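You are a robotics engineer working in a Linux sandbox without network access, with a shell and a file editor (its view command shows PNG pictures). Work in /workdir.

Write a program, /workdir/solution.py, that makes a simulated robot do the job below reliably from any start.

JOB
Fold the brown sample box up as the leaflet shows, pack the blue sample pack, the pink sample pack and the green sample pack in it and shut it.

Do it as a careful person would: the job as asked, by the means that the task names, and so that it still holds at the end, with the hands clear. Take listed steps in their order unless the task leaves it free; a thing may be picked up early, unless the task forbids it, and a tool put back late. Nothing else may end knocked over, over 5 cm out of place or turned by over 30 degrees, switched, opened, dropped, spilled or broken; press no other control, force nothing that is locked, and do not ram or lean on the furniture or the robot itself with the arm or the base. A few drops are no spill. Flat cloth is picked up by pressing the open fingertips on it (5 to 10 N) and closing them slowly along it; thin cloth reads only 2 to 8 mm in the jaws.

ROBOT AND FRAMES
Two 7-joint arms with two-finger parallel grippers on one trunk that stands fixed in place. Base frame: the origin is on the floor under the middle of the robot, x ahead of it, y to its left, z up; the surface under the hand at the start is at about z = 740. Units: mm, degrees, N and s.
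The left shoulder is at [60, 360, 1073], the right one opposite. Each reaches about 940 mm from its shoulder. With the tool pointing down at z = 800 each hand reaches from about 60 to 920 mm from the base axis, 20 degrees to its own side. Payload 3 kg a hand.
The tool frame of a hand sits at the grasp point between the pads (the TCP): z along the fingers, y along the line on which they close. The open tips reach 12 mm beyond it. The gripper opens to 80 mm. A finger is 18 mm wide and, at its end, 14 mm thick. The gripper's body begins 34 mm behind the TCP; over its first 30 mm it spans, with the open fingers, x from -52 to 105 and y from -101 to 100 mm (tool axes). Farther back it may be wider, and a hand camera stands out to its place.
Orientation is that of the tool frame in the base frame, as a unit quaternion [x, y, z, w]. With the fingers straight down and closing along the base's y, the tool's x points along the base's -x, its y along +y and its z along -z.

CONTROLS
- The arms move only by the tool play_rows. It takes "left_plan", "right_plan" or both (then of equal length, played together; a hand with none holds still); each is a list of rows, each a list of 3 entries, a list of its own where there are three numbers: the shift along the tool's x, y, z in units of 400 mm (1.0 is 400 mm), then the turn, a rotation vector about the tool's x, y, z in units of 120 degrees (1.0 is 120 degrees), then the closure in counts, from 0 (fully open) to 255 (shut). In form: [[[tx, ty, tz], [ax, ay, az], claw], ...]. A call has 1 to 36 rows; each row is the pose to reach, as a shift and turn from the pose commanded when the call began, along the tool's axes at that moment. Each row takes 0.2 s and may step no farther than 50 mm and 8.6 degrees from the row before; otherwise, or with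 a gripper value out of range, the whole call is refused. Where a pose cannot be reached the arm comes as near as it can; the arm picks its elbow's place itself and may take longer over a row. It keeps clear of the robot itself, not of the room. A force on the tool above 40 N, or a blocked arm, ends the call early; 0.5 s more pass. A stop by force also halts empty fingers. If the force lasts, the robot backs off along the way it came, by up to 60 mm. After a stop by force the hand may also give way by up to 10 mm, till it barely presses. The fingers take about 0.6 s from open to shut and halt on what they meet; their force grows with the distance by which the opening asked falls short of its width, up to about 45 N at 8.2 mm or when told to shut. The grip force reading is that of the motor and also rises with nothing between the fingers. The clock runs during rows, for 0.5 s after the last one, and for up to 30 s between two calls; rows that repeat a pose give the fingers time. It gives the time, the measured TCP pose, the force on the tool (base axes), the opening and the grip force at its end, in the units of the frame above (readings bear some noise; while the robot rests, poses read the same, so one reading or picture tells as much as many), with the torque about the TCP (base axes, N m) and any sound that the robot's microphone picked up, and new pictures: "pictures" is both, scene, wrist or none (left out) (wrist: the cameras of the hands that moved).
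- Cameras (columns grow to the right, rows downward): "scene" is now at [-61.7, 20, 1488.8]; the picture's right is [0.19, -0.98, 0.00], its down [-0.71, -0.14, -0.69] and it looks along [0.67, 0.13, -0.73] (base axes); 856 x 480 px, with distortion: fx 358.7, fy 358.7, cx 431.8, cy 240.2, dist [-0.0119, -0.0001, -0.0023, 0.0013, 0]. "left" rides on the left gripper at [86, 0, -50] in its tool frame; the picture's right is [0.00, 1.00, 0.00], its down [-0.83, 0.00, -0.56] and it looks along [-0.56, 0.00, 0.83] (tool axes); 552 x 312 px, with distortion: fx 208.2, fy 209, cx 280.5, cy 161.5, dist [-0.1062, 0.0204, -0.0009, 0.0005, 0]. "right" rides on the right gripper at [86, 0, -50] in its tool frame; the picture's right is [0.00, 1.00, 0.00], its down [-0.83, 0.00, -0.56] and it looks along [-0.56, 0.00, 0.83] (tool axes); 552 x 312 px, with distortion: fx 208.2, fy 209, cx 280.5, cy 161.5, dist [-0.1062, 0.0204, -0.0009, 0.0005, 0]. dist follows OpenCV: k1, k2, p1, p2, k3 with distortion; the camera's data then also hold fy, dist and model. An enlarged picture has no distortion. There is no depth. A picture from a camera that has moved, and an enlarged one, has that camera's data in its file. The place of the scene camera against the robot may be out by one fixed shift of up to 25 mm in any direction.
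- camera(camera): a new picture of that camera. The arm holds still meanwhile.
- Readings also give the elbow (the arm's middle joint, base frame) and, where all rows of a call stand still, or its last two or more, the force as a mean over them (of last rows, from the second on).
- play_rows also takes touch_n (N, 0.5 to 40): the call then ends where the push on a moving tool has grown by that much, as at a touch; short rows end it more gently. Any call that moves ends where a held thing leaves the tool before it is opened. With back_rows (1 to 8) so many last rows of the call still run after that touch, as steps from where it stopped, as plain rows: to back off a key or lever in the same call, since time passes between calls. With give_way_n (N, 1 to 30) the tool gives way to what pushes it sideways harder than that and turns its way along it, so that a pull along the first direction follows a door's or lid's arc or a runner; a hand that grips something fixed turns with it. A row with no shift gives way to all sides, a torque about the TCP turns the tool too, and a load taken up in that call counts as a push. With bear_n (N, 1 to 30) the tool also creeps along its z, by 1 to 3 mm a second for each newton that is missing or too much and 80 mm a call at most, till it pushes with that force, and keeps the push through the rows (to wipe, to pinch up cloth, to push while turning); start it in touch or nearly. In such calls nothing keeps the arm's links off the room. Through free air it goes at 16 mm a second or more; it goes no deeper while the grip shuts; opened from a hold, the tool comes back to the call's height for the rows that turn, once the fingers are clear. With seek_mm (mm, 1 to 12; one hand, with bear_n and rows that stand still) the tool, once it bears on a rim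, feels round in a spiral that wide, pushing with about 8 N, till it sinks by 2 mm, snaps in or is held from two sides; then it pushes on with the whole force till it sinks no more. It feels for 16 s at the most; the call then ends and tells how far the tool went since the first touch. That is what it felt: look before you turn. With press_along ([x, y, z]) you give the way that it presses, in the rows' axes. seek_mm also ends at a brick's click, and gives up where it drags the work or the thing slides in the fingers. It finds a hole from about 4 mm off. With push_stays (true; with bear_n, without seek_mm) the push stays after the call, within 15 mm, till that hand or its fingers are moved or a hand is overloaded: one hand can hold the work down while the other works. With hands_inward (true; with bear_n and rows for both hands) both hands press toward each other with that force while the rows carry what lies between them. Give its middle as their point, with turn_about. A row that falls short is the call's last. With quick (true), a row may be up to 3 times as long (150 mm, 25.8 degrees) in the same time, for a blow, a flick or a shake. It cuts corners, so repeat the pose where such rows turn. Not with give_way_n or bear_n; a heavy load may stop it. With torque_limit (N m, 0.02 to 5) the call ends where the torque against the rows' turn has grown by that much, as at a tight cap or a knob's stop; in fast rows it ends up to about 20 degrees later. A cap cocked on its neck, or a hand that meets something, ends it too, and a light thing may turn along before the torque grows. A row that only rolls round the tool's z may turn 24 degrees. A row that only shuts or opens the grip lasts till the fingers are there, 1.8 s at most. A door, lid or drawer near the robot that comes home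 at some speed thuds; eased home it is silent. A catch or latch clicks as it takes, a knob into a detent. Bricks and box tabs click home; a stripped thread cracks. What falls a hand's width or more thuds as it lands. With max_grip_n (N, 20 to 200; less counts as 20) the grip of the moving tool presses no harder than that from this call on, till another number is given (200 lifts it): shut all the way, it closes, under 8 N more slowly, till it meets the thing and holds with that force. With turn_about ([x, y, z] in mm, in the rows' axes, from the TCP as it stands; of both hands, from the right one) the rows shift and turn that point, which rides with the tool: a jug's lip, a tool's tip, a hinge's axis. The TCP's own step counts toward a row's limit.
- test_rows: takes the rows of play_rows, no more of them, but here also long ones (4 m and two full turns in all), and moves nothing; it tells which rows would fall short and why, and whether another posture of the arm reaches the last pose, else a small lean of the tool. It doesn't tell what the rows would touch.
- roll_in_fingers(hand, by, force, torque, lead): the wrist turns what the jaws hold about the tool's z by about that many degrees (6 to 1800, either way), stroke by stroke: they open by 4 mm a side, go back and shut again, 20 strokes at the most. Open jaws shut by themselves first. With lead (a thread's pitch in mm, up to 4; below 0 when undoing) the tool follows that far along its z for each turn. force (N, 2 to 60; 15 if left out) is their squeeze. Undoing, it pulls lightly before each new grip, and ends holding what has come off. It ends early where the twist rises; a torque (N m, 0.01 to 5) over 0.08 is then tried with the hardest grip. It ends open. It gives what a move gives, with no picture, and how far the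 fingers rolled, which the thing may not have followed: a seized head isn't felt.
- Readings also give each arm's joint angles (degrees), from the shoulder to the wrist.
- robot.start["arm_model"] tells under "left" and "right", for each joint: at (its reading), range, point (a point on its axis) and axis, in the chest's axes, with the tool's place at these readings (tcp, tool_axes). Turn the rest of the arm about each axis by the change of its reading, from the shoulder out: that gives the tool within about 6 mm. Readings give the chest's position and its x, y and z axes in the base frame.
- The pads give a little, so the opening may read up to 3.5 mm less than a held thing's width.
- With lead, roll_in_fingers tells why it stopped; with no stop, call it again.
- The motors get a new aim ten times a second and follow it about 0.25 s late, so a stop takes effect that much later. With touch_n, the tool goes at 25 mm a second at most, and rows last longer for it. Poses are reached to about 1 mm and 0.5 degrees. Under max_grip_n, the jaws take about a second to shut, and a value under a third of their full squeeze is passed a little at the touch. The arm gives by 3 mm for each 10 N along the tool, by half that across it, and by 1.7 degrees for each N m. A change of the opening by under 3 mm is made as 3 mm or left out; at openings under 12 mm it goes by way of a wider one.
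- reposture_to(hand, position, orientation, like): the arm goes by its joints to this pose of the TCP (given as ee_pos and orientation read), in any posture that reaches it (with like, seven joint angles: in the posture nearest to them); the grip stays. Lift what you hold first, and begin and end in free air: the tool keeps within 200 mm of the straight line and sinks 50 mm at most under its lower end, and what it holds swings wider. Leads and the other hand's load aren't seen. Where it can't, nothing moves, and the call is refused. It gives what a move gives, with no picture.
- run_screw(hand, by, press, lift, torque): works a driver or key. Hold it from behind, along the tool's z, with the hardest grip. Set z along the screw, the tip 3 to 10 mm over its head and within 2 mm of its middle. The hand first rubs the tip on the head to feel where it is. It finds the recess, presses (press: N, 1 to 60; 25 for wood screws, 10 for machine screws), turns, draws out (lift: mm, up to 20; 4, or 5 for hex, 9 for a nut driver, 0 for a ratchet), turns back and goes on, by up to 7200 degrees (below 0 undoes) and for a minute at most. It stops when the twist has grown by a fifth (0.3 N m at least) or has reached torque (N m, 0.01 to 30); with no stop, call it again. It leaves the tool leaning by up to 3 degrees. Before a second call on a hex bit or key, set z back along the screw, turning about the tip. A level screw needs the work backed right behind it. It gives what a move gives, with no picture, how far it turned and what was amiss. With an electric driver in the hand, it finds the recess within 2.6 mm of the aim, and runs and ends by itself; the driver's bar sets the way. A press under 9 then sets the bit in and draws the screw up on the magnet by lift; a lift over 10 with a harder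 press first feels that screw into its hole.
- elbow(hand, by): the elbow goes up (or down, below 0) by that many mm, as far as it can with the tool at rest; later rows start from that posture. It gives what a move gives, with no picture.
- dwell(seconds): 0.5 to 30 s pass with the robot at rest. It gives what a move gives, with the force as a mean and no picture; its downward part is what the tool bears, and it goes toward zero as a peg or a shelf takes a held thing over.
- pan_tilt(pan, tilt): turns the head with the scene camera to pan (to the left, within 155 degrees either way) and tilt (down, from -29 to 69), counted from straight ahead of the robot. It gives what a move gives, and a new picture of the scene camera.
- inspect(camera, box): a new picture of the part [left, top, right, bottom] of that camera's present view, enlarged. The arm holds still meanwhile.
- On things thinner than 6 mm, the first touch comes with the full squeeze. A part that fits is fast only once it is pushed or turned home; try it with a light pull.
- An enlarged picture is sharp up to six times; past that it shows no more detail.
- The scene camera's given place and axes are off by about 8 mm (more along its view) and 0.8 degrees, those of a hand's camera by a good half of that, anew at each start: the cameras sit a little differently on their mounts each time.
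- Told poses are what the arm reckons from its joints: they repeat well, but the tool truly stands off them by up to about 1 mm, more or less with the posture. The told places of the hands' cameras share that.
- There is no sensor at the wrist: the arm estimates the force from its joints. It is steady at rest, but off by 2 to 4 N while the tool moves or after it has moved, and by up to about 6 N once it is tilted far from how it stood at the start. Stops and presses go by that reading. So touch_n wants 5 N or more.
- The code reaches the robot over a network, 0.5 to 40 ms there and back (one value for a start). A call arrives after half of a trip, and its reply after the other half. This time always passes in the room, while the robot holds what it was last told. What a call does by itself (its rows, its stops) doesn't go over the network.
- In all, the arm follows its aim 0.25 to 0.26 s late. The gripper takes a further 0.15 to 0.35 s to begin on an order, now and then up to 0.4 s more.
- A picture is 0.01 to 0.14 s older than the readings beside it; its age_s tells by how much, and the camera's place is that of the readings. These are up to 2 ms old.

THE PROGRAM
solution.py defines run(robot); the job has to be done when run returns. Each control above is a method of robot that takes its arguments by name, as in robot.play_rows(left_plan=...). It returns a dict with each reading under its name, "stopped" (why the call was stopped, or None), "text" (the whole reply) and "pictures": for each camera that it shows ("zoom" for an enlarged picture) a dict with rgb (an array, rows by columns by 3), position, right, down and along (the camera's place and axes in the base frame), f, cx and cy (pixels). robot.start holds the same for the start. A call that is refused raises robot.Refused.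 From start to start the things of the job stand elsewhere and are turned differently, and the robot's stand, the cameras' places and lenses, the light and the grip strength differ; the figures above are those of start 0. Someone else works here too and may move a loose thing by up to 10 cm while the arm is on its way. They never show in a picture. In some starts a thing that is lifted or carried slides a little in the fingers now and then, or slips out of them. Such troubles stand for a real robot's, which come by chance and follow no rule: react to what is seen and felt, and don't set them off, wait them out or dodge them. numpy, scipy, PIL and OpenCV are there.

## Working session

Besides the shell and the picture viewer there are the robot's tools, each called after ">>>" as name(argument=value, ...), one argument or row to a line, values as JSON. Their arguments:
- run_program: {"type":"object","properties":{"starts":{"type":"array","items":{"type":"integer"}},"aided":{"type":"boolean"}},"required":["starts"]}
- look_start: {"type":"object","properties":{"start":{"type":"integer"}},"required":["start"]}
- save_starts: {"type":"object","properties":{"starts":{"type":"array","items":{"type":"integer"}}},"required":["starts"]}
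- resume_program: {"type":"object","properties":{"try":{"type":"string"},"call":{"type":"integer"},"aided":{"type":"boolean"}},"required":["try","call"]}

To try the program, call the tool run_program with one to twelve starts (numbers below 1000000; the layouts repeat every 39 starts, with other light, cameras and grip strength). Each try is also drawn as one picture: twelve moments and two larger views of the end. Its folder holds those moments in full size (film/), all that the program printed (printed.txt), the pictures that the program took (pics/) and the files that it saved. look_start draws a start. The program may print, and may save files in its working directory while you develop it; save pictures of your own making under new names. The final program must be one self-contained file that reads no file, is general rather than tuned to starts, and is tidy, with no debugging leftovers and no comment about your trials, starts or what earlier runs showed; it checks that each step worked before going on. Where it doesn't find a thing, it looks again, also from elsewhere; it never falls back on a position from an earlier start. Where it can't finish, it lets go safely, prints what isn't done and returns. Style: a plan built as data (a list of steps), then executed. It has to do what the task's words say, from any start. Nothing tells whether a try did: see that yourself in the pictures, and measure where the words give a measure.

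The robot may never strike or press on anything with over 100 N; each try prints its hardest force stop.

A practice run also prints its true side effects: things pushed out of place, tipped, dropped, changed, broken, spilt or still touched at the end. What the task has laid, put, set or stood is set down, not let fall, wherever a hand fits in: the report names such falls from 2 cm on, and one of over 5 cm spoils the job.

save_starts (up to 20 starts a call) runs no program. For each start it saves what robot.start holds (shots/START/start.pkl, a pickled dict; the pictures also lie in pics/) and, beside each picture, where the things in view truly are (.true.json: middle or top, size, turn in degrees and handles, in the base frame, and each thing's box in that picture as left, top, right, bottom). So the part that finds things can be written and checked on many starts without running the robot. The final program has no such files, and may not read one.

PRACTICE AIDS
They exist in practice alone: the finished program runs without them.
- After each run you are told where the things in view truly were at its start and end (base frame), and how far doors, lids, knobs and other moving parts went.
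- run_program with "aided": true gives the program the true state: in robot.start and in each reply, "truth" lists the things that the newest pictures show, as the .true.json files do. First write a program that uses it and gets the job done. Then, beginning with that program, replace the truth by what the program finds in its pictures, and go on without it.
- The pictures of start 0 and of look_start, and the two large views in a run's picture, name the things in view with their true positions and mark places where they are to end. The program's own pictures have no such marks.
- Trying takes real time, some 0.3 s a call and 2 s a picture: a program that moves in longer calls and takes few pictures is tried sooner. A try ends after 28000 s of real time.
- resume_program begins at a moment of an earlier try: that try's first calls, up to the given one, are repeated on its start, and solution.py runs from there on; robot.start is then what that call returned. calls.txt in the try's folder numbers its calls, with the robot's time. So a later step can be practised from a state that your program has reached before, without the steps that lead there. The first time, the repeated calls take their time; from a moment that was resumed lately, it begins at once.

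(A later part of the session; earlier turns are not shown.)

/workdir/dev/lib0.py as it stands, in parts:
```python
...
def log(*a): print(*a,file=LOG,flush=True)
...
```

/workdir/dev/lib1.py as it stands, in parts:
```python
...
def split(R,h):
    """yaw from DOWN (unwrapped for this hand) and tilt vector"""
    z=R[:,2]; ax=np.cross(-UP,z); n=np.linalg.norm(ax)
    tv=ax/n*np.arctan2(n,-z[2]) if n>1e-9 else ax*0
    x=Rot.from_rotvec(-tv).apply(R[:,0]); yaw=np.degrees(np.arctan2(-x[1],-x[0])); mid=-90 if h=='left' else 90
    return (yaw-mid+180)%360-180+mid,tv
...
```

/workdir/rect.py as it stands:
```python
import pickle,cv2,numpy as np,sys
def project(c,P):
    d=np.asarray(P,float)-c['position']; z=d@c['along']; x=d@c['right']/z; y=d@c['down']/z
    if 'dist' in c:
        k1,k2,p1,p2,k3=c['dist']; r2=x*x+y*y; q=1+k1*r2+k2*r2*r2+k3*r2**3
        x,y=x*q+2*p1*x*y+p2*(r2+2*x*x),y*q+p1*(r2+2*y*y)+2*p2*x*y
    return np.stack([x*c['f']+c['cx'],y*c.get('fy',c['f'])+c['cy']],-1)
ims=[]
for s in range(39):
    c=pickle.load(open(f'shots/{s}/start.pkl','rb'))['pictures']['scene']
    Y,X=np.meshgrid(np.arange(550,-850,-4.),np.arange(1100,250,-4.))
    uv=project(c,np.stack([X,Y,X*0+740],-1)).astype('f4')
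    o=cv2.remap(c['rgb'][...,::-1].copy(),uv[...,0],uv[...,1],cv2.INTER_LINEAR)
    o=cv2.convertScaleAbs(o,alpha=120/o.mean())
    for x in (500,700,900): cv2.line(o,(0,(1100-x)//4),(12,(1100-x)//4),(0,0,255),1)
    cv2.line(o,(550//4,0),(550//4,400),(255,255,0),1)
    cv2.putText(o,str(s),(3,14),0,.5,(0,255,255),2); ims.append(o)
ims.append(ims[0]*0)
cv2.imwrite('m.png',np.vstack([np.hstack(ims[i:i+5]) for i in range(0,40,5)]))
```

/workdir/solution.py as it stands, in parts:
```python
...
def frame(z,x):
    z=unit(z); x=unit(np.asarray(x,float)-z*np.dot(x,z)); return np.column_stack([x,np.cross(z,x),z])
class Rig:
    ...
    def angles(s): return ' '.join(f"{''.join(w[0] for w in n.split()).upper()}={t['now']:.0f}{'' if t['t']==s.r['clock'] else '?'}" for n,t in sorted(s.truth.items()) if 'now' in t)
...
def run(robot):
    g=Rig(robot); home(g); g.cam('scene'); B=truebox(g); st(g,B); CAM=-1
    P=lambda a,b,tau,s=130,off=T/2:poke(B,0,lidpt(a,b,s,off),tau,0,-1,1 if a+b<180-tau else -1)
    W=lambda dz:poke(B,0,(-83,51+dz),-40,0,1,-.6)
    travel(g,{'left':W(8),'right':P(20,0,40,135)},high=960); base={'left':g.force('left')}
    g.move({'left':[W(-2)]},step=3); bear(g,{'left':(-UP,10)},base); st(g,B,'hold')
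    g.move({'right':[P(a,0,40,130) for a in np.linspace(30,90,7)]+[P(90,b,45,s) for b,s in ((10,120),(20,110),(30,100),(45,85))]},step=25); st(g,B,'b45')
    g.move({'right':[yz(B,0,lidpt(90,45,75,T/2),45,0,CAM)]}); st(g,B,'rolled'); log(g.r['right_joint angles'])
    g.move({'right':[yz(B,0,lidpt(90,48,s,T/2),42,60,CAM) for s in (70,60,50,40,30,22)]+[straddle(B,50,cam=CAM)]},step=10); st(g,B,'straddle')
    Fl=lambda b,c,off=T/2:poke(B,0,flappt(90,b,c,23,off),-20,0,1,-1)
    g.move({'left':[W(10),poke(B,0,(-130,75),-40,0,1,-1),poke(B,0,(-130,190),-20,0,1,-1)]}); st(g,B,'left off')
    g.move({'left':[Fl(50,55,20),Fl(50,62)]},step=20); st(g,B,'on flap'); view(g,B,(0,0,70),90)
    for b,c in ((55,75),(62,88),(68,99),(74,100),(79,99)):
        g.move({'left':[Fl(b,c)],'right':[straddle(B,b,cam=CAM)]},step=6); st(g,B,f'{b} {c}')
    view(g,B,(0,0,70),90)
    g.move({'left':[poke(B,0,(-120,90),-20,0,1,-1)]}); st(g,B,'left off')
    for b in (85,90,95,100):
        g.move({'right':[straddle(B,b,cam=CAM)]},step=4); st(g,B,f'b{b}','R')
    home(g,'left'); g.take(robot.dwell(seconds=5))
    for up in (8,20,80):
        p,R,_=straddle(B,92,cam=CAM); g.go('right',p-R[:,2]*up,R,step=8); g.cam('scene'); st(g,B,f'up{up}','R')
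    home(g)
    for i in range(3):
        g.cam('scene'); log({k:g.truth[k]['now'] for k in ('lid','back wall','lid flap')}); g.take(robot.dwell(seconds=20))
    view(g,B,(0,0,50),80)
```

View /workdir/m.png

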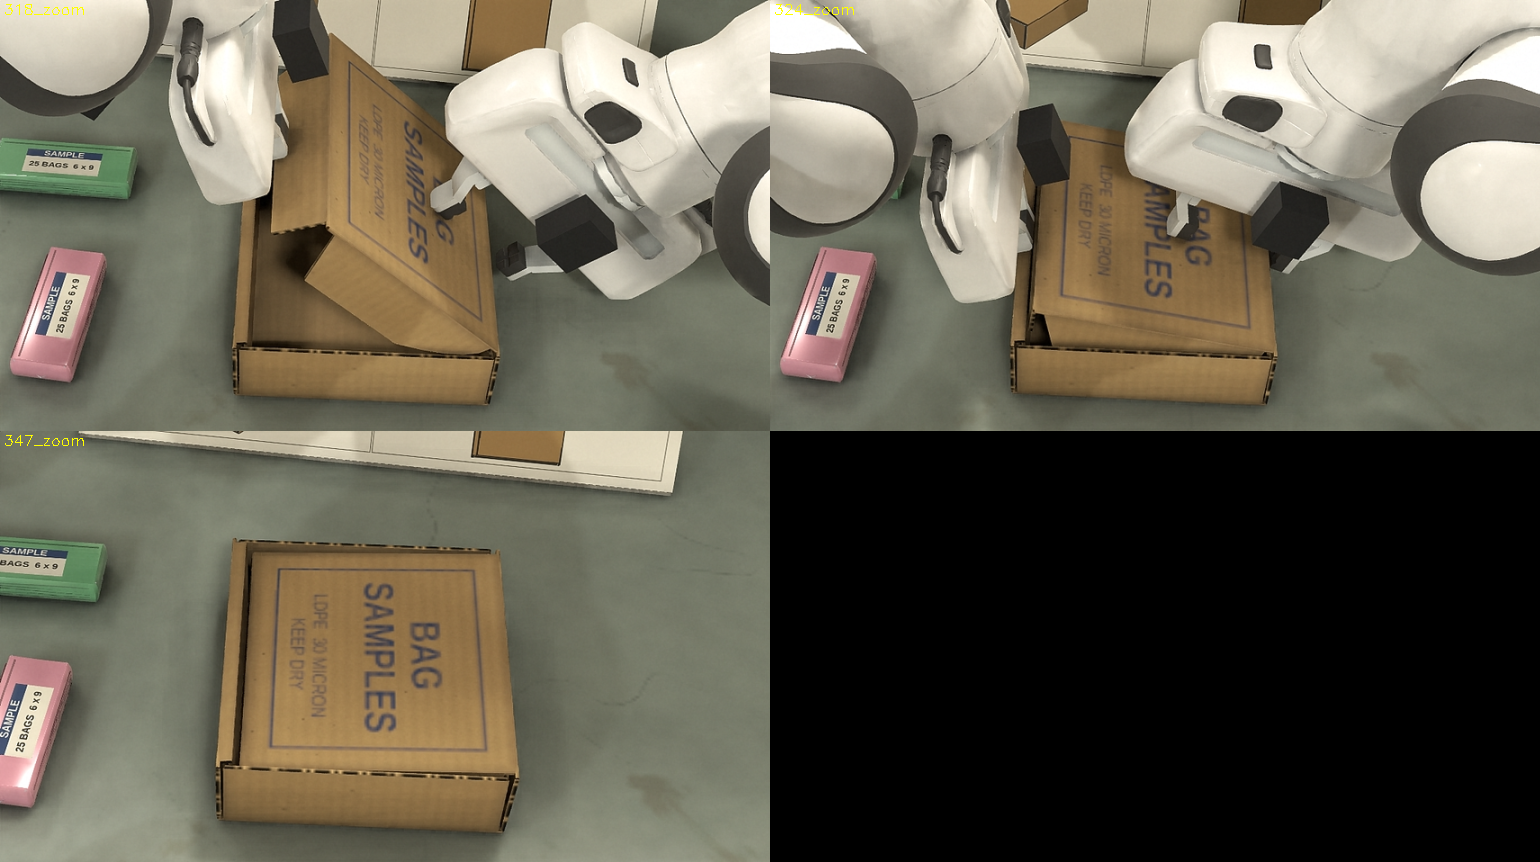

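```bash
cd /workdir; grep -h -o -E "(the held thing left[^|]{0,120}|[a-z]+ hand out of reach.{0,140}|.{30}would meet.{0,100}|.{40}leant on.{0,100}|heard: .{0,40}|force on the.{0,120}|touch.{0,100}N.{0,60})" runs/*/log.txt | sed -E 's/[0-9]+(\.[0-9]+)?/#/g' | sort | uniq -c | sort -rn | head -20; grep -l "held thing left" runs/*/log.txt; grep -h -B1 -A1 "held thing left" runs/*/log.txt | cut -c1-250 | head -20; for r in 034 035 036 037; do echo $r; tail -1 runs/$r*/solution.py | cut -c1-80; done; cat runs/035*/log.txt runs/036*/log.txt runs/037*/log.txt | cut -c1-200
```

```text
     27 , #, #, # (row #: the arm would meet the other arm']
      8 left hand out of reach, approached as far as the arm can: row # (row #: the arm would meet the other arm; short by # mm and # degrees)
      6 force on the tool passed its limit at # N (the readings are from after the stop); the commanded pose is now the measured one stops 
      6 force on the to
      5 force on the tool passed its limit  stops so far: #, the hardest at # N
      3 right hand out of reach, approached as far as the arm can: row # (row #: joint # at its end (# is at the shoulder); short by # mm and # degrees) stops so far: 
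      3 force on the tool changed by as much
      3 # ['row # (row #: the arm would meet the other arm']
      2 right hand out of reach, approached as far as the arm can: row # (row #: the arm would meet the other arm; short by # mm and # degrees) stops so far: #
      2 right hand out of reach, approached as far as the arm can: row # (row #: joint # at its end (# is at the shoulder); short by # mm and # degrees)
      2 force on the tool changed by as much as was asked; the commanded pose now lies on the row's line, as far along as the tool got 
      2  is now the measured one the left wrist leant on something, up to # N hardest press of base, trunk or arm so far: # N stops so far: #
      1 the held thing left the tool; the commanded pose is now the measured one
      1 the held thing left the tool; the comman
      1 right hand out of reach, approached as far as the arm can: row # (row #: the arm would meet the other arm; short by # mm and # degrees) hardest press of base,
      1 right hand out of reach, approached as far as the arm can: row # (row #: the arm would meet the other arm; short by # mm and # degrees)
      1 right hand out of reach, approached as far as the arm can: row # (row #: the arm is stretched; short by # mm and # degrees)
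      1 left hand out of reach, approached as far as the arm can: row # (row #: the arm is stretched; short by # mm and # degrees)
      1 hort': 'row # (row #: the arm would meet the other arm; short by # mm and # degrees; another posture of the arm reaches the last pose)'
      1 heard: click, click
runs/035_start30/log.txt
runs/036_start30/log.txt
 L[-40.6 -65.6 36.6] f[-0.7 -0.6 3.4] w36 R[93.8 53.6 36.5] f[-1.2 2.4 7.4] w3 |  | box 0 0 1 y0 t0 
pinch1 L[-43.8 -71.9 28.8] f[-1.6 0.9 0.7] w23 | FW=89 IW=95 LBE=81 LFE=90 LS=87 RBE=80 RFE=90 RS=87 WT=64 | box 1 0 1 y0 t0 stopped in row 5 (left hand): the held thing left the tool; the comman
pinch2 L[-44.6 -76.9 27.5] f[-0.2 2.0 3.1] w14 | FW=89 IW=106 LBE=81 LFE=90 LS=88 RBE=80 RFE=90 RS=88 WT=66 | box 0 -1 1 y0 t0 
--
pinch1 L[-43.6 -73.0 27.7] f[0.6 0.1 3.7] w22 | FW=89 IW=94 LBE=81 LFE=90 LS=88 RBE=80 RS=87 WT=67 | box 1 -1 1 y0 t0 
pinch2 L[-44.0 -76.9 26.4] f[-1.5 -2.0 0.1] w13 | FW=90 IW=106 LBE=81 LFE=90 LS=88 RBE=80 RS=88 WT=69 | box 1 0 2 y0 t0 stopped in row 5 (left hand): the held thing left the tool; the commanded pose is now the measured one
rel L[-44.5 -77.1 25.9] f[-0.8 -1.3 -2.2] w13 R[82.7 92.4 105.8] f[0.1 3.1 -1.2] w30 | FW=90 IW=106 LBE=81 LFE=90 LS=88 RBE=80 RS=88 WT=69 | box 1 -1 2 y0 t0 
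034
    g.move({'left':[J((-78.2,80),0,'mid',40)]}); st(g,B,'away','L'); view(g,B,(0
035
    g.move({'left':[J((-78.2,80),0,'mid',40)]}); st(g,B,'away','L'); view(g,B,(0
036
    g.move({'left':[J((-78.2,80),0,'mid',40)]}); st(g,B,'away','L'); view(g,B,(0
037
    go('off',[J((-78,70),0,'mid',0)]); park(g,'left'); g.cam('scene'); st(g,B); 
 L[-40.6 -65.6 36.6] f[-0.7 -0.6 3.4] w36 R[93.8 53.6 36.5] f[-1.2 2.4 7.4] w3 |  | box 0 0 1 y0 t0 
pinch1 L[-43.8 -71.9 28.8] f[-1.6 0.9 0.7] w23 | FW=89 IW=95 LBE=81 LFE=90 LS=87 RBE=80 RFE=90 RS=87 WT=64 | box 1 0 1 y0 t0 stopped in row 5 (left hand): the held thing left the tool; the comman
pinch2 L[-44.6 -76.9 27.5] f[-0.2 2.0 3.1] w14 | FW=89 IW=106 LBE=81 LFE=90 LS=88 RBE=80 RFE=90 RS=88 WT=66 | box 0 -1 1 y0 t0 
z9 L[-45.3 -78.3 21.4] f[0.8 1.8 1.9] w14 | FW=90 IW=108 LBE=81 LFE=90 LS=88 RBE=80 RFE=90 RS=88 WT=65 | box 1 -2 1 y1 t0 
z6 L[-45.6 -78.2 19.2] f[-0.8 2.8 3.1] w14 | FW=90 IW=109 LBE=81 LFE=90 LS=88 RBE=80 RFE=90 RS=88 WT=65 | box 1 -2 1 y1 t0 
z4 L[-45.6 -78.2 19.1] f[1.3 1.9 6.6] w14 | FW=90 IW=109 LBE=81 LFE=90 LS=88 RBE=80 RFE=90 RS=88 WT=65 | box 1 -2 1 y1 t0 
z2 L[-45.8 -78.1 19.0] f[3.2 0.7 10.7] w14 | FW=90 IW=108 LBE=81 LFE=90 LS=88 RBE=80 RFE=90 RS=88 WT=66 | box 1 -2 1 y1 t0 
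z0 L[-45.9 -78.0 18.8] f[6.4 -0.4 14.9] w14 | FW=90 IW=106 LBE=81 LFE=90 LS=88 RBE=80 RFE=90 RS=88 WT=68 | box 1 -2 1 y1 t0 
shut L[-46.4 -78.7 18.5] f[3.2 -1.5 12.5] w9 | FW=90 IW=110 LBE=81 LFE=90 LS=88 RBE=80 RFE=90 RS=88 WT=70 | box 1 -1 1 y0 t0 
open L[-46.2 -78.8 19.0] f[-1.1 2.0 5.7] w40 | FW=90 IW=95 LBE=81 LFE=90 LS=88 RBE=80 RFE=90 RS=88 WT=65 | box 2 -0 1 y0 t0 
away L[-45.7 -78.9 91.1] f[-0.1 0.8 -1.8] w40 | FW=51 IW=63 LBE=81 LFE=80 LS=80 RBE=80 RFE=84 RS=86 WT=38 | box 0 -1 2 y1 t0 
 L[-40.6 -65.6 36.6] f[-0.7 -0.6 3.4] w36 R[93.8 53.6 36.5] f[-1.2 2.4 7.4] w3 |  | box 0 0 1 y0 t0 
pinch1 L[-43.6 -73.0 27.7] f[0.6 0.1 3.7] w22 | FW=89 IW=94 LBE=81 LFE=90 LS=88 RBE=80 RS=87 WT=67 | box 1 -1 1 y0 t0 
pinch2 L[-44.0 -76.9 26.4] f[-1.5 -2.0 0.1] w13 | FW=90 IW=106 LBE=81 LFE=90 LS=88 RBE=80 RS=88 WT=69 | box 1 0 2 y0 t0 stopped in row 5 (left hand): the held thing left the tool; the commanded pose i
rel L[-44.5 -77.1 25.9] f[-0.8 -1.3 -2.2] w13 R[82.7 92.4 105.8] f[0.1 3.1 -1.2] w30 | FW=90 IW=106 LBE=81 LFE=90 LS=88 RBE=80 RS=88 WT=69 | box 1 -1 2 y0 t0 
z9 L[-45.8 -78.5 21.7] f[-0.9 0.1 0.1] w13 | FW=90 IW=108 LBE=81 LFE=90 LS=88 RBE=80 RS=88 WT=68 | box 1 -2 1 y0 t0 
z6 L[-45.6 -78.7 19.0] f[-0.4 -0.4 1.8] w13 | FW=90 IW=108 LBE=81 LFE=90 LS=88 RBE=80 RS=88 WT=67 | box 1 -2 1 y0 t0 
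z4 L[-45.9 -77.7 18.8] f[-0.7 -1.6 4.7] w13 | FW=90 IW=108 LBE=81 LFE=90 LS=88 RBE=80 RS=88 WT=67 | box 0 -1 1 y0 t0 
z2 L[-46.5 -77.5 18.7] f[-0.3 -0.4 8.7] w13 | FW=90 IW=107 LBE=81 LFE=90 LS=88 RBE=80 RS=88 WT=68 | box 0 -1 1 y0 t0 
z0 L[-46.5 -77.5 18.5] f[1.2 -1.3 11.0] w13 | FW=90 IW=106 LBE=81 LFE=90 LS=88 RBE=80 RS=88 WT=69 | box 0 -1 1 y0 t0 
shut L[-47.0 -77.8 18.4] f[0.6 -3.6 12.1] w9 | FW=90 IW=109 LBE=81 LFE=90 LS=88 RBE=80 RS=88 WT=71 | box -1 -0 2 y0 t0 
open L[-46.5 -77.9 18.2] f[-2.2 0.4 4.9] w40 | FW=90 IW=105 LBE=81 LFE=90 LS=88 RBE=80 RFE=90 RS=88 WT=73 | box 0 0 2 y0 t0 
away L[-45.4 -78.0 90.2] f[-1.1 -0.6 -1.4] w40 | FW=90 IW=105 LBE=81 LFE=90 LS=88 RBE=80 RFE=90 RS=88 WT=73 | box 0 0 2 y0 t0 
 L[-45.4 -78.0 90.3] f[-1.1 -0.6 -1.4] w40 R[82.8 92.2 105.9] f[-0.1 2.8 -0.7] w30 |  | box 0 0 2 y0 t0 
over L[-10.0 -78.1 72.4] f[-1.7 3.3 -1.0] w0 | FW=90 IW=105 LBE=81 LFE=90 LS=88 RBE=80 RS=88 WT=73 | box 0 0 2 y0 t0 
z50 L[-10.3 -78.4 64.5] f[0.8 1.3 3.2] w0 | FW=90 IW=105 LBE=81 LFE=90 LS=88 RBE=80 RS=88 WT=74 | box 0 0 2 y0 t0 
{'wall top': 73.7, 'inner wall': 105.1, 'left side': 88.5, 'front wall': 89.7} [595.0, -77.0, 768.0] [595.0, -77.0, 791.0]
z46 L[-10.3 -77.7 63.9] f[2.9 0.6 10.1] w0 | FW=90 IW=102 LBE=81 LFE=90 LS=89 RBE=80 RS=89 WT=77 | box 0 0 1 y0 t0 
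{'wall top': 77.0, 'inner wall': 102.0, 'left side': 88.6, 'front wall': 89.8} [595.0, -77.0, 767.0] [595.0, -77.0, 791.0]
z43 L[-10.4 -77.3 63.4] f[4.9 -0.9 14.1] w0 | FW=90 IW=99 LBE=81 LFE=90 LS=89 RBE=80 RS=89 WT=80 | box -0 1 1 y0 t0  heard: click, click
{'wall top': 80.3, 'inner wall': 98.8, 'left side': 88.8, 'front wall': 90.5} [595.0, -78.0, 767.0] [595.0, -78.0, 791.0]
z40 L[-10.5 -77.2 63.3] f[6.7 -1.8 20.7] w0 | FW=91 IW=98 LBE=81 LFE=91 LS=89 RBE=80 RS=89 WT=80 | box -1 1 1 y0 t0 
{'wall top': 80.5, 'inner wall': 98.5, 'left side': 88.8, 'front wall': 90.6} [595.0, -78.0, 767.0] [595.0, -78.0, 791.0]
z38 L[-10.6 -77.3 63.2] f[7.6 -2.2 22.3] w0 | FW=91 IW=97 LBE=81 LFE=90 LS=89 RBE=80 RS=89 WT=82 | box -1 1 1 y0 t0 
{'wall top': 82.0, 'inner wall': 97.0, 'left side': 88.9, 'front wall': 90.6} [595.0, -78.0, 767.0] [595.0, -78.0, 790.0]
z36 L[-10.6 -77.1 62.9] f[9.1 -3.0 26.3] w0 | FW=91 IW=94 LBE=81 LFE=90 LS=89 RBE=80 RS=89 WT=85 | box -1 1 1 y0 t0 
{'wall top': 84.6, 'inner wall': 94.5, 'left side': 89.0, 'front wall': 90.6} [595.0, -78.0, 766.0] [595.0, -78.0, 790.0]
dict_keys(['stopped', 'text', 'clock', 'left_ee_pos', 'left_orientation', 'left_wrist_force', 'left_ft_torque', 'left_grip_width', 'left_gripper_force', 'left_joint angles', 'left_elbow', 'right_ee_po
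left_elbow: [353.1, 276.9, 1192.0]
right_ee_pos: [468.6, -499.7, 931.7]
right_orientation: [-0.705, 0.709, 0.0, 0.001]
right_wrist_force: [-0.7, -0.7, 0.6]
right_ft_torque: [0.12, 0.17, -0.07]
right_grip_width: 29.7
right_gripper_force: 0.1
right_joint angles: [-115.7, 51.1, 96.3, 144.2, -60.6, 62.5, -66.2]
right_elbow: [29.0, -612.0, 1278.1]
left joints allow a turn about the tool's z of: [260.0, -120.0]
chest position: [-0.8, 0.1, 1073.1]
chest axes: [[1.0, 0.0, 0.0007], [0.0, 1.0, -0.0002], [-0.0007, 0.0002, 1.0]]
head pan, tilt: [4.6, 49.2]
off L[-10.4 -78.3 83.1] f[0.4 1.3 0.5] w0 | FW=89 IW=94 LBE=81 LFE=90 LS=89 RBE=80 RS=89 WT=85 | box 0 0 2 y0 t0 
 L[269.6 -600.0 191.4] f[-0.3 0.3 -1.2] w0 R[11.3 365.9 191.0] f[-0.1 0.2 1.5] w30 |  | box 0 0 2 y0 t0 
```

```bash
cd /workdir; cat > prof.py <<'E'
import pickle,cv2,json,glob,numpy as np
exec(open('rect.py').read().split('ims=[]')[0])
out=[]
for s in (0,1,5,10,15,20,31,33):
    c=pickle.load(open(f'shots/{s}/start.pkl','rb'))['pictures']['scene']
    Y,X=np.meshgrid(np.arange(700,-1000,-2.),np.arange(750,150,-2.))
    uv=project(c,np.stack([X,Y,X*0+740],-1)).astype('f4')
    o=cv2.remap(c['rgb'].astype('f4'),uv[...,0],uv[...,1],cv2.INTER_LINEAR)+1
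    lg=np.log(cv2.GaussianBlur(o,(0,0),1)); gr=lg[...,1]-(lg[...,0]*.75+lg[...,2]*.25)
    gr-=np.median(gr[-30:])
    out.append(np.hstack([np.clip(o[...,::-1]*120/o.mean(),0,255),np.repeat(np.clip(100+gr*900,0,255)[...,None],3,2)]))
cv2.imwrite('m.png',cv2.resize(np.vstack(out).astype('u1'),None,fx=.8,fy=.8))
E
python3 prof.py
```

```text
(no output)
```

View /workdir/m.png

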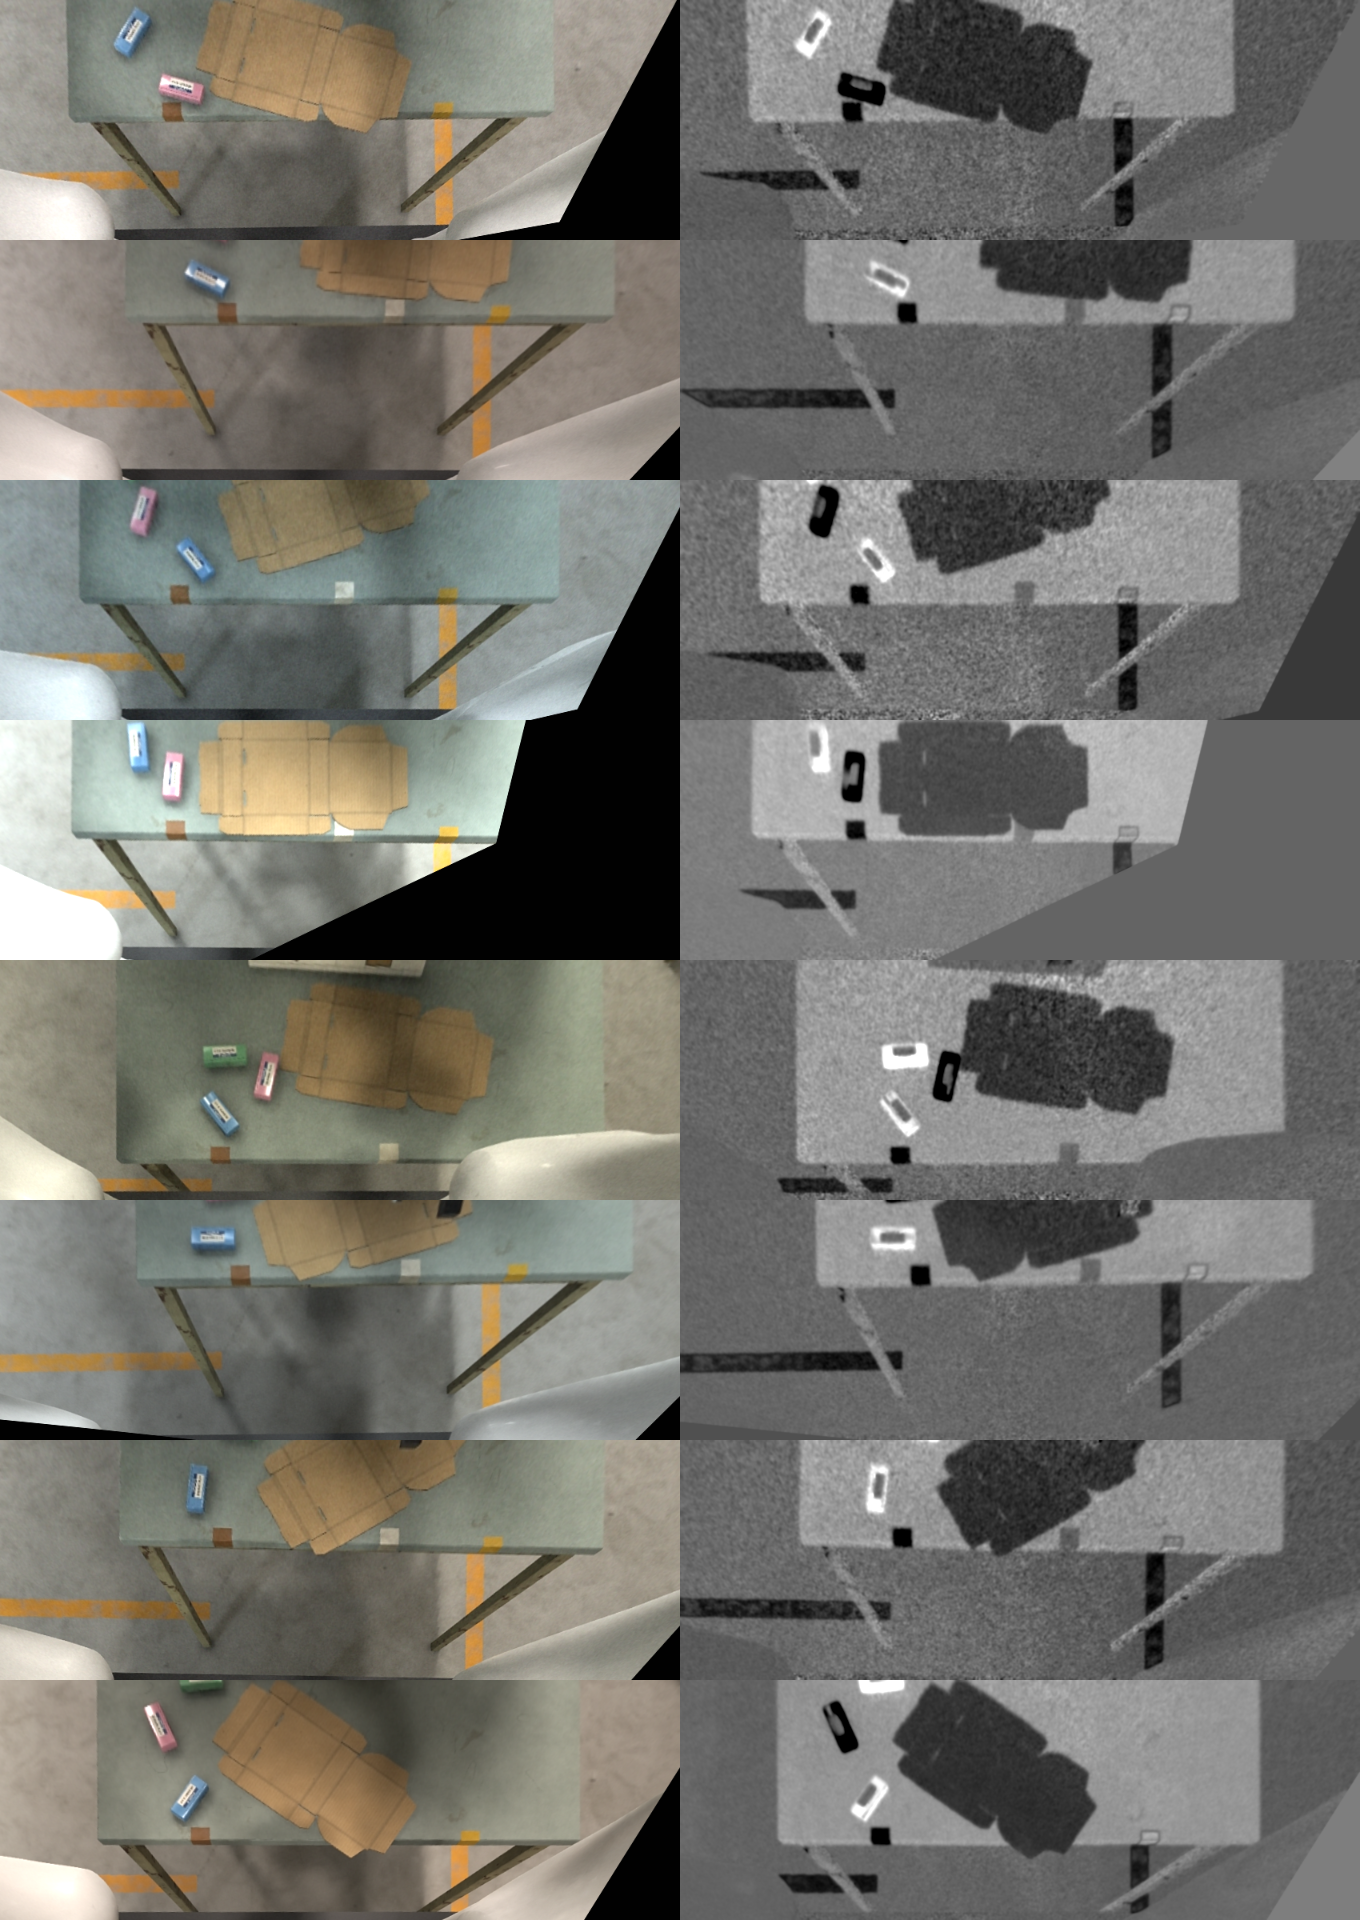

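```bash
mkdir -p /workdir/src; cd /workdir; cat > src/a_base.py <<'E'
"""Folds a flat mailer box up, packs three sample packs in it and shuts it.

Lengths are in mm and angles in degrees.  The box frame has its origin on the table under the
middle of the box's floor, y toward the lid and z up.  The box is worked on with the lid to the
robot's right, so that its +x side is the near one.
"""
from collections import namedtuple
from functools import partial

import cv2
import numpy as np
from scipy.spatial.transform import Rotation

TABLE = 740.0                 # height of the table top
CARD = 2.7                    # thickness of the card
PACK = (104.0, 40.0, 18.0)
COLOURS = ('blue', 'pink', 'green')

# The blank, as distances from the middle of the floor or between creases.
SIDE_X, END_Y, EAR_Y, WING_X = 91.5, 81.6, 78.2, 87.0
WALL, WALL_TOP, INNER_WALL, LID, FLAP, WING = 48.1, 6.8, 47.2, 153.0, 39.4, 39.5

# The hands.
HANDS = ('left', 'right')
TIP, FINGER, HALF_PAD = 11.7, 14.0, 9.0   # tip beyond the TCP, its thickness and half its width
SHOULDER = {'left': (60.0, 360.0), 'right': (60.0, -360.0)}
REST_JOINTS = [-115.6, 49.4, 96.0, 144.3, -59.5, 61.2, -67.3]   # elbow out, clear of the view


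class Trouble(Exception):
    """A step could not go on as planned."""


# ---------------------------------------------------------------------------------- geometry

def vec(*values):
    return np.array(values, float)


def unit(v):
    return np.asarray(v, float) / np.linalg.norm(v)


def heading(angle):
    return vec(np.cos(np.radians(angle)), np.sin(np.radians(angle)))


def wrap(angle, period=360):
    return (angle + period / 2) % period - period / 2


def turn(axis, angle):
    return Rotation.from_rotvec(unit(axis) * np.radians(angle)).as_matrix()


def angle_between(a, b):
    return np.degrees(Rotation.from_matrix(a.T @ b).magnitude())


def axes(z, x):
    """The orientation with this z axis and its x axis as near to x as can be."""
    z = unit(z)
    x = unit(x - z * np.dot(x, z))
    return np.column_stack([x, np.cross(z, x), z])


def sweep(first, last, step):
    """Evenly spaced values from first to last, at most step apart."""
    return np.linspace(first, last, int(np.ceil(abs(last - first) / step)) + 1)


UP = vec(0, 0, 1)
DOWNWARD = axes(-UP, vec(-1, 0, 0))


class Pose(namedtuple('Pose', 'p R gap')):
    """Place and orientation of a TCP, and the opening of its jaws."""

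    def moved(self, shift):
        return self._replace(p=self.p + shift)

    def raised(self, height):
        return self.moved(UP * height)

    def opened(self, gap):
        return self._replace(gap=gap)


class Frame:
    """A place on the table and a turn about the vertical."""

    def __init__(self, x, y, yaw):
        self.x, self.y, self.yaw = x, y, yaw
        self.origin, self.R = vec(x, y, TABLE), turn(UP, yaw)

    def to_base(self, points):
        return self.origin + np.asarray(points, float) @ self.R.T

    def to_local(self, points):
        return (np.asarray(points, float) - self.origin) @ self.R

    def tool(self, tip, z, x, gap=0):
        """The pose with the middle of the fingertips at tip; all given in this frame."""
        return Pose(self.to_base(tip - unit(z) * TIP), self.R @ axes(z, x), gap)

    def toward(self, other, share):
        return Frame(*(vec(self.x, self.y) * (1 - share) + vec(other.x, other.y) * share),
                     self.yaw + wrap(other.yaw - self.yaw) * share)

    def near(self, other, distance, angle):
        return (np.linalg.norm(self.origin - other.origin) < distance
                and abs(wrap(self.yaw - other.yaw)) < angle)


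# -------------------------------------------------------------------------------------- arms

def rest_pose(hand, gap):
    side = 1 if hand == 'left' else -1
    return Pose(vec(470, 500 * side, 930), turn(UP, -90 * side) @ DOWNWARD, gap)


def yaw_and_tilt(R, hand):
    """Splits an orientation into a turn within this wrist's range and a tilt vector."""
    axis = np.cross(-UP, R[:, 2])
    size = np.linalg.norm(axis)
    tilt = axis * np.arctan2(size, -R[2, 2]) / max(size, 1e-9)
    x = Rotation.from_rotvec(-tilt).apply(R[:, 0])
    middle = -90 if hand == 'left' else 90
    return middle + wrap(np.degrees(np.arctan2(-x[1], -x[0])) - middle), tilt


def between(a, b, share):
    rotvec = Rotation.from_matrix(a.R.T @ b.R).as_rotvec()
    return Pose(a.p + (b.p - a.p) * share, a.R @ Rotation.from_rotvec(rotvec * share).as_matrix(), b.gap)


def row(start, pose):
    rotvec = Rotation.from_matrix(start.R.T @ pose.R).as_rotvec()
    return [(start.R.T @ (pose.p - start.p) / 400).tolist(), (np.degrees(rotvec) / 120).tolist(),
            int(round(255 * (1 - np.clip(pose.gap, 0, 80) / 80)))]


class Arms:
    """Moves the hands through poses given in the base frame."""

    def __init__(self, robot):
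        self.robot, self.readings, self.clicks = robot, dict(robot.start), 0
        self.aim = {hand: self.measured(hand) for hand in HANDS}
        self.aim_is_exact = dict.fromkeys(HANDS, False)

    def call(self, control, **arguments):
        try:
            reply = getattr(self.robot, control)(**arguments)
        except self.robot.Refused as refusal:
            raise Trouble(f'{control} was refused: {refusal}')
        self.readings.update(reply)
        self.clicks += sum(line.count('click') for line in reply['text'].split('\n') if 'heard' in line)
        return reply

    def measured(self, hand):
        R = Rotation.from_quat(self.readings[hand + '_orientation']).as_matrix()
        return Pose(vec(*self.readings[hand + '_ee_pos']), R, self.width(hand))

    def width(self, hand):
        return self.readings[hand + '_grip_width']

    def force(self, hand):
        return vec(*self.readings[hand + '_wrist_force'])

    def wait(self, seconds):
        self.call('dwell', seconds=seconds)

    def move(self, paths, step=45.0, **options):
        """Runs each hand along its list of poses, in rows of at most step mm."""
        rows, last = [], self.aim
        for poses in zip(*paths.values()):
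            goal = dict(zip(paths, poses))
            count = max(max(np.linalg.norm(goal[h].p - last[h].p) / step,
                            angle_between(last[h].R, goal[h].R) / 8, 1) for h in goal)
            shares = np.linspace(0, 1, int(np.ceil(count)) + 1)[1:]
            rows += [{h: between(last[h], goal[h], share) for h in goal} for share in shares]
            last = goal
        while rows:
            count = 1
            while count < min(36, len(rows)) and all(
                    angle_between(self.aim[h].R, rows[count][h].R) < 115 for h in paths):
                count += 1
            batch, rows = rows[:count], rows[count:]
            plans = {h + '_plan': [row(self.aim[h], r[h]) for r in batch] for h in paths}
            reply = self.call('play_rows', **plans, **options)
            self.aim = {**self.aim, **batch[-1]}
            short = [line for line in reply['text'].split('\n') if 'out of reach' in line]
            if reply['stopped'] or short:
                for hand in paths:
                    self.aim[hand] = self.measured(hand).opened(self.aim[hand].gap)
                    self.aim_is_exact[hand] = False
                why = reply['stopped'] or short[0]
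                if 'held thing left' not in why:
                    raise Trouble(why)
                self.move({h: [batch[-1][h]] for h in paths}, step=min(step, 10), **options)

    def go(self, hand, *poses, **options):
        self.move({hand: poses}, **options)

    def grip(self, hand, gap, **options):
        self.go(hand, self.aim[hand].opened(gap), **options)

    def feel(self, hand, goal, force):
        """Goes straight toward goal; tells whether it touched something on the way."""
        start = self.aim[hand]
        try:
            self.go(hand, goal, step=5, touch_n=force)
        except Trouble as trouble:
            if 'as much as was asked' not in str(trouble):
                raise
            way = unit(goal.p - start.p)
            self.aim[hand] = goal._replace(p=start.p + way * (way @ (self.aim[hand].p - start.p)))
            return True
        return False

    def bear(self, hand, force, free):
        """Presses down with this force; free is the force read before the touch."""
        for _ in range(4):
            missing = force - (self.force(hand) - free)[2]
            if abs(missing) < 1.5:
                break
            self.go(hand, self.aim[hand].raised(-np.clip(missing / 2.6, -6, 6)), step=2)

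    def travel(self, goals, height=110):
        """Rises to at least this height over the table, crosses over and comes down at the goals."""
        ends = {h: (yaw_and_tilt(self.aim[h].R, h), yaw_and_tilt(goals[h].R, h)) for h in goals}
        count = max(int(abs(b[0] - a[0]) // 30) + 1 for a, b in ends.values())
        paths = {}
        for hand, goal in goals.items():
            start, ((yaw0, tilt0), (yaw1, tilt1)) = self.aim[hand], ends[hand]
            z = max(TABLE + height, start.p[2], goal.p[2])
            a, b = vec(*start.p[:2], z), vec(*goal.p[:2], z)
            paths[hand] = [start._replace(p=a)]
            for k in np.linspace(0, 1, count + 1)[1:]:
                tilt = Rotation.from_rotvec(tilt0 + (tilt1 - tilt0) * k).as_matrix()
                R = tilt @ turn(UP, yaw0 + (yaw1 - yaw0) * k) @ DOWNWARD
                paths[hand].append(Pose(a + (b - a) * k, R, goal.gap))
            paths[hand].append(goal)
        self.move(paths)

    def settle(self, hand):
        """Goes to the rest pose by the joints, which also makes the aim exact again."""
        pose = rest_pose(hand, self.aim[hand].gap)
        self.call('reposture_to', hand=hand, position=pose.p.tolist(), like=REST_JOINTS,
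                  orientation=Rotation.from_matrix(pose.R).as_quat().tolist())
        self.aim[hand], self.aim_is_exact[hand] = pose, True

    def park(self, *hands):
        hands = hands or HANDS
        goals = {h: rest_pose(h, self.aim[h].gap) for h in hands}
        away = {h: goal for h, goal in goals.items() if np.linalg.norm(goal.p - self.aim[h].p) > 1}
        if away:
            self.travel(away)
        for hand in hands:
            bent = np.abs(np.subtract(self.readings[hand + '_joint angles'], REST_JOINTS)).max()
            if bent > 8 or not self.aim_is_exact[hand]:
                self.settle(hand)

    def let_go(self):
        """Opens jaws that hold something, draws both hands back along their fingers and parks them."""
        for hand in HANDS:
            if 1.5 < self.width(hand) < 45:
                self.grip(hand, self.width(hand) + 10)
        for hand in sorted(HANDS, key=lambda h: -self.aim[h].p[2]):
            pose = self.aim[hand]
            if np.linalg.norm(pose.p - rest_pose(hand, 0).p) > 1:
                self.go(hand, pose.moved(-pose.R[:, 2] * 50), step=15)
                self.travel({hand: rest_pose(hand, pose.gap)}, height=230)
        self.park()


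E
cat > src/b_truth.py <<'E'
def project(camera, points):
    d = np.asarray(points, float) - camera['position']
    depth = d @ camera['along']
    x, y = d @ camera['right'] / depth, d @ camera['down'] / depth
    if 'dist' in camera:
        k1, k2, p1, p2, k3 = camera['dist']
        r2 = x * x + y * y
        q = 1 + k1 * r2 + k2 * r2 ** 2 + k3 * r2 ** 3
        x, y = x * q + 2 * p1 * x * y + p2 * (r2 + 2 * x * x), y * q + p1 * (r2 + 2 * y * y) + 2 * p2 * x * y
    return np.stack([x * camera['f'] + camera['cx'], y * camera.get('fy', camera['f']) + camera['cy']], -1)

NAMES={'right side':'near side','left side':'far side','right front ear':'near front ear','left front ear':'far front ear','right back ear':'near back ear','left back ear':'far back ear',
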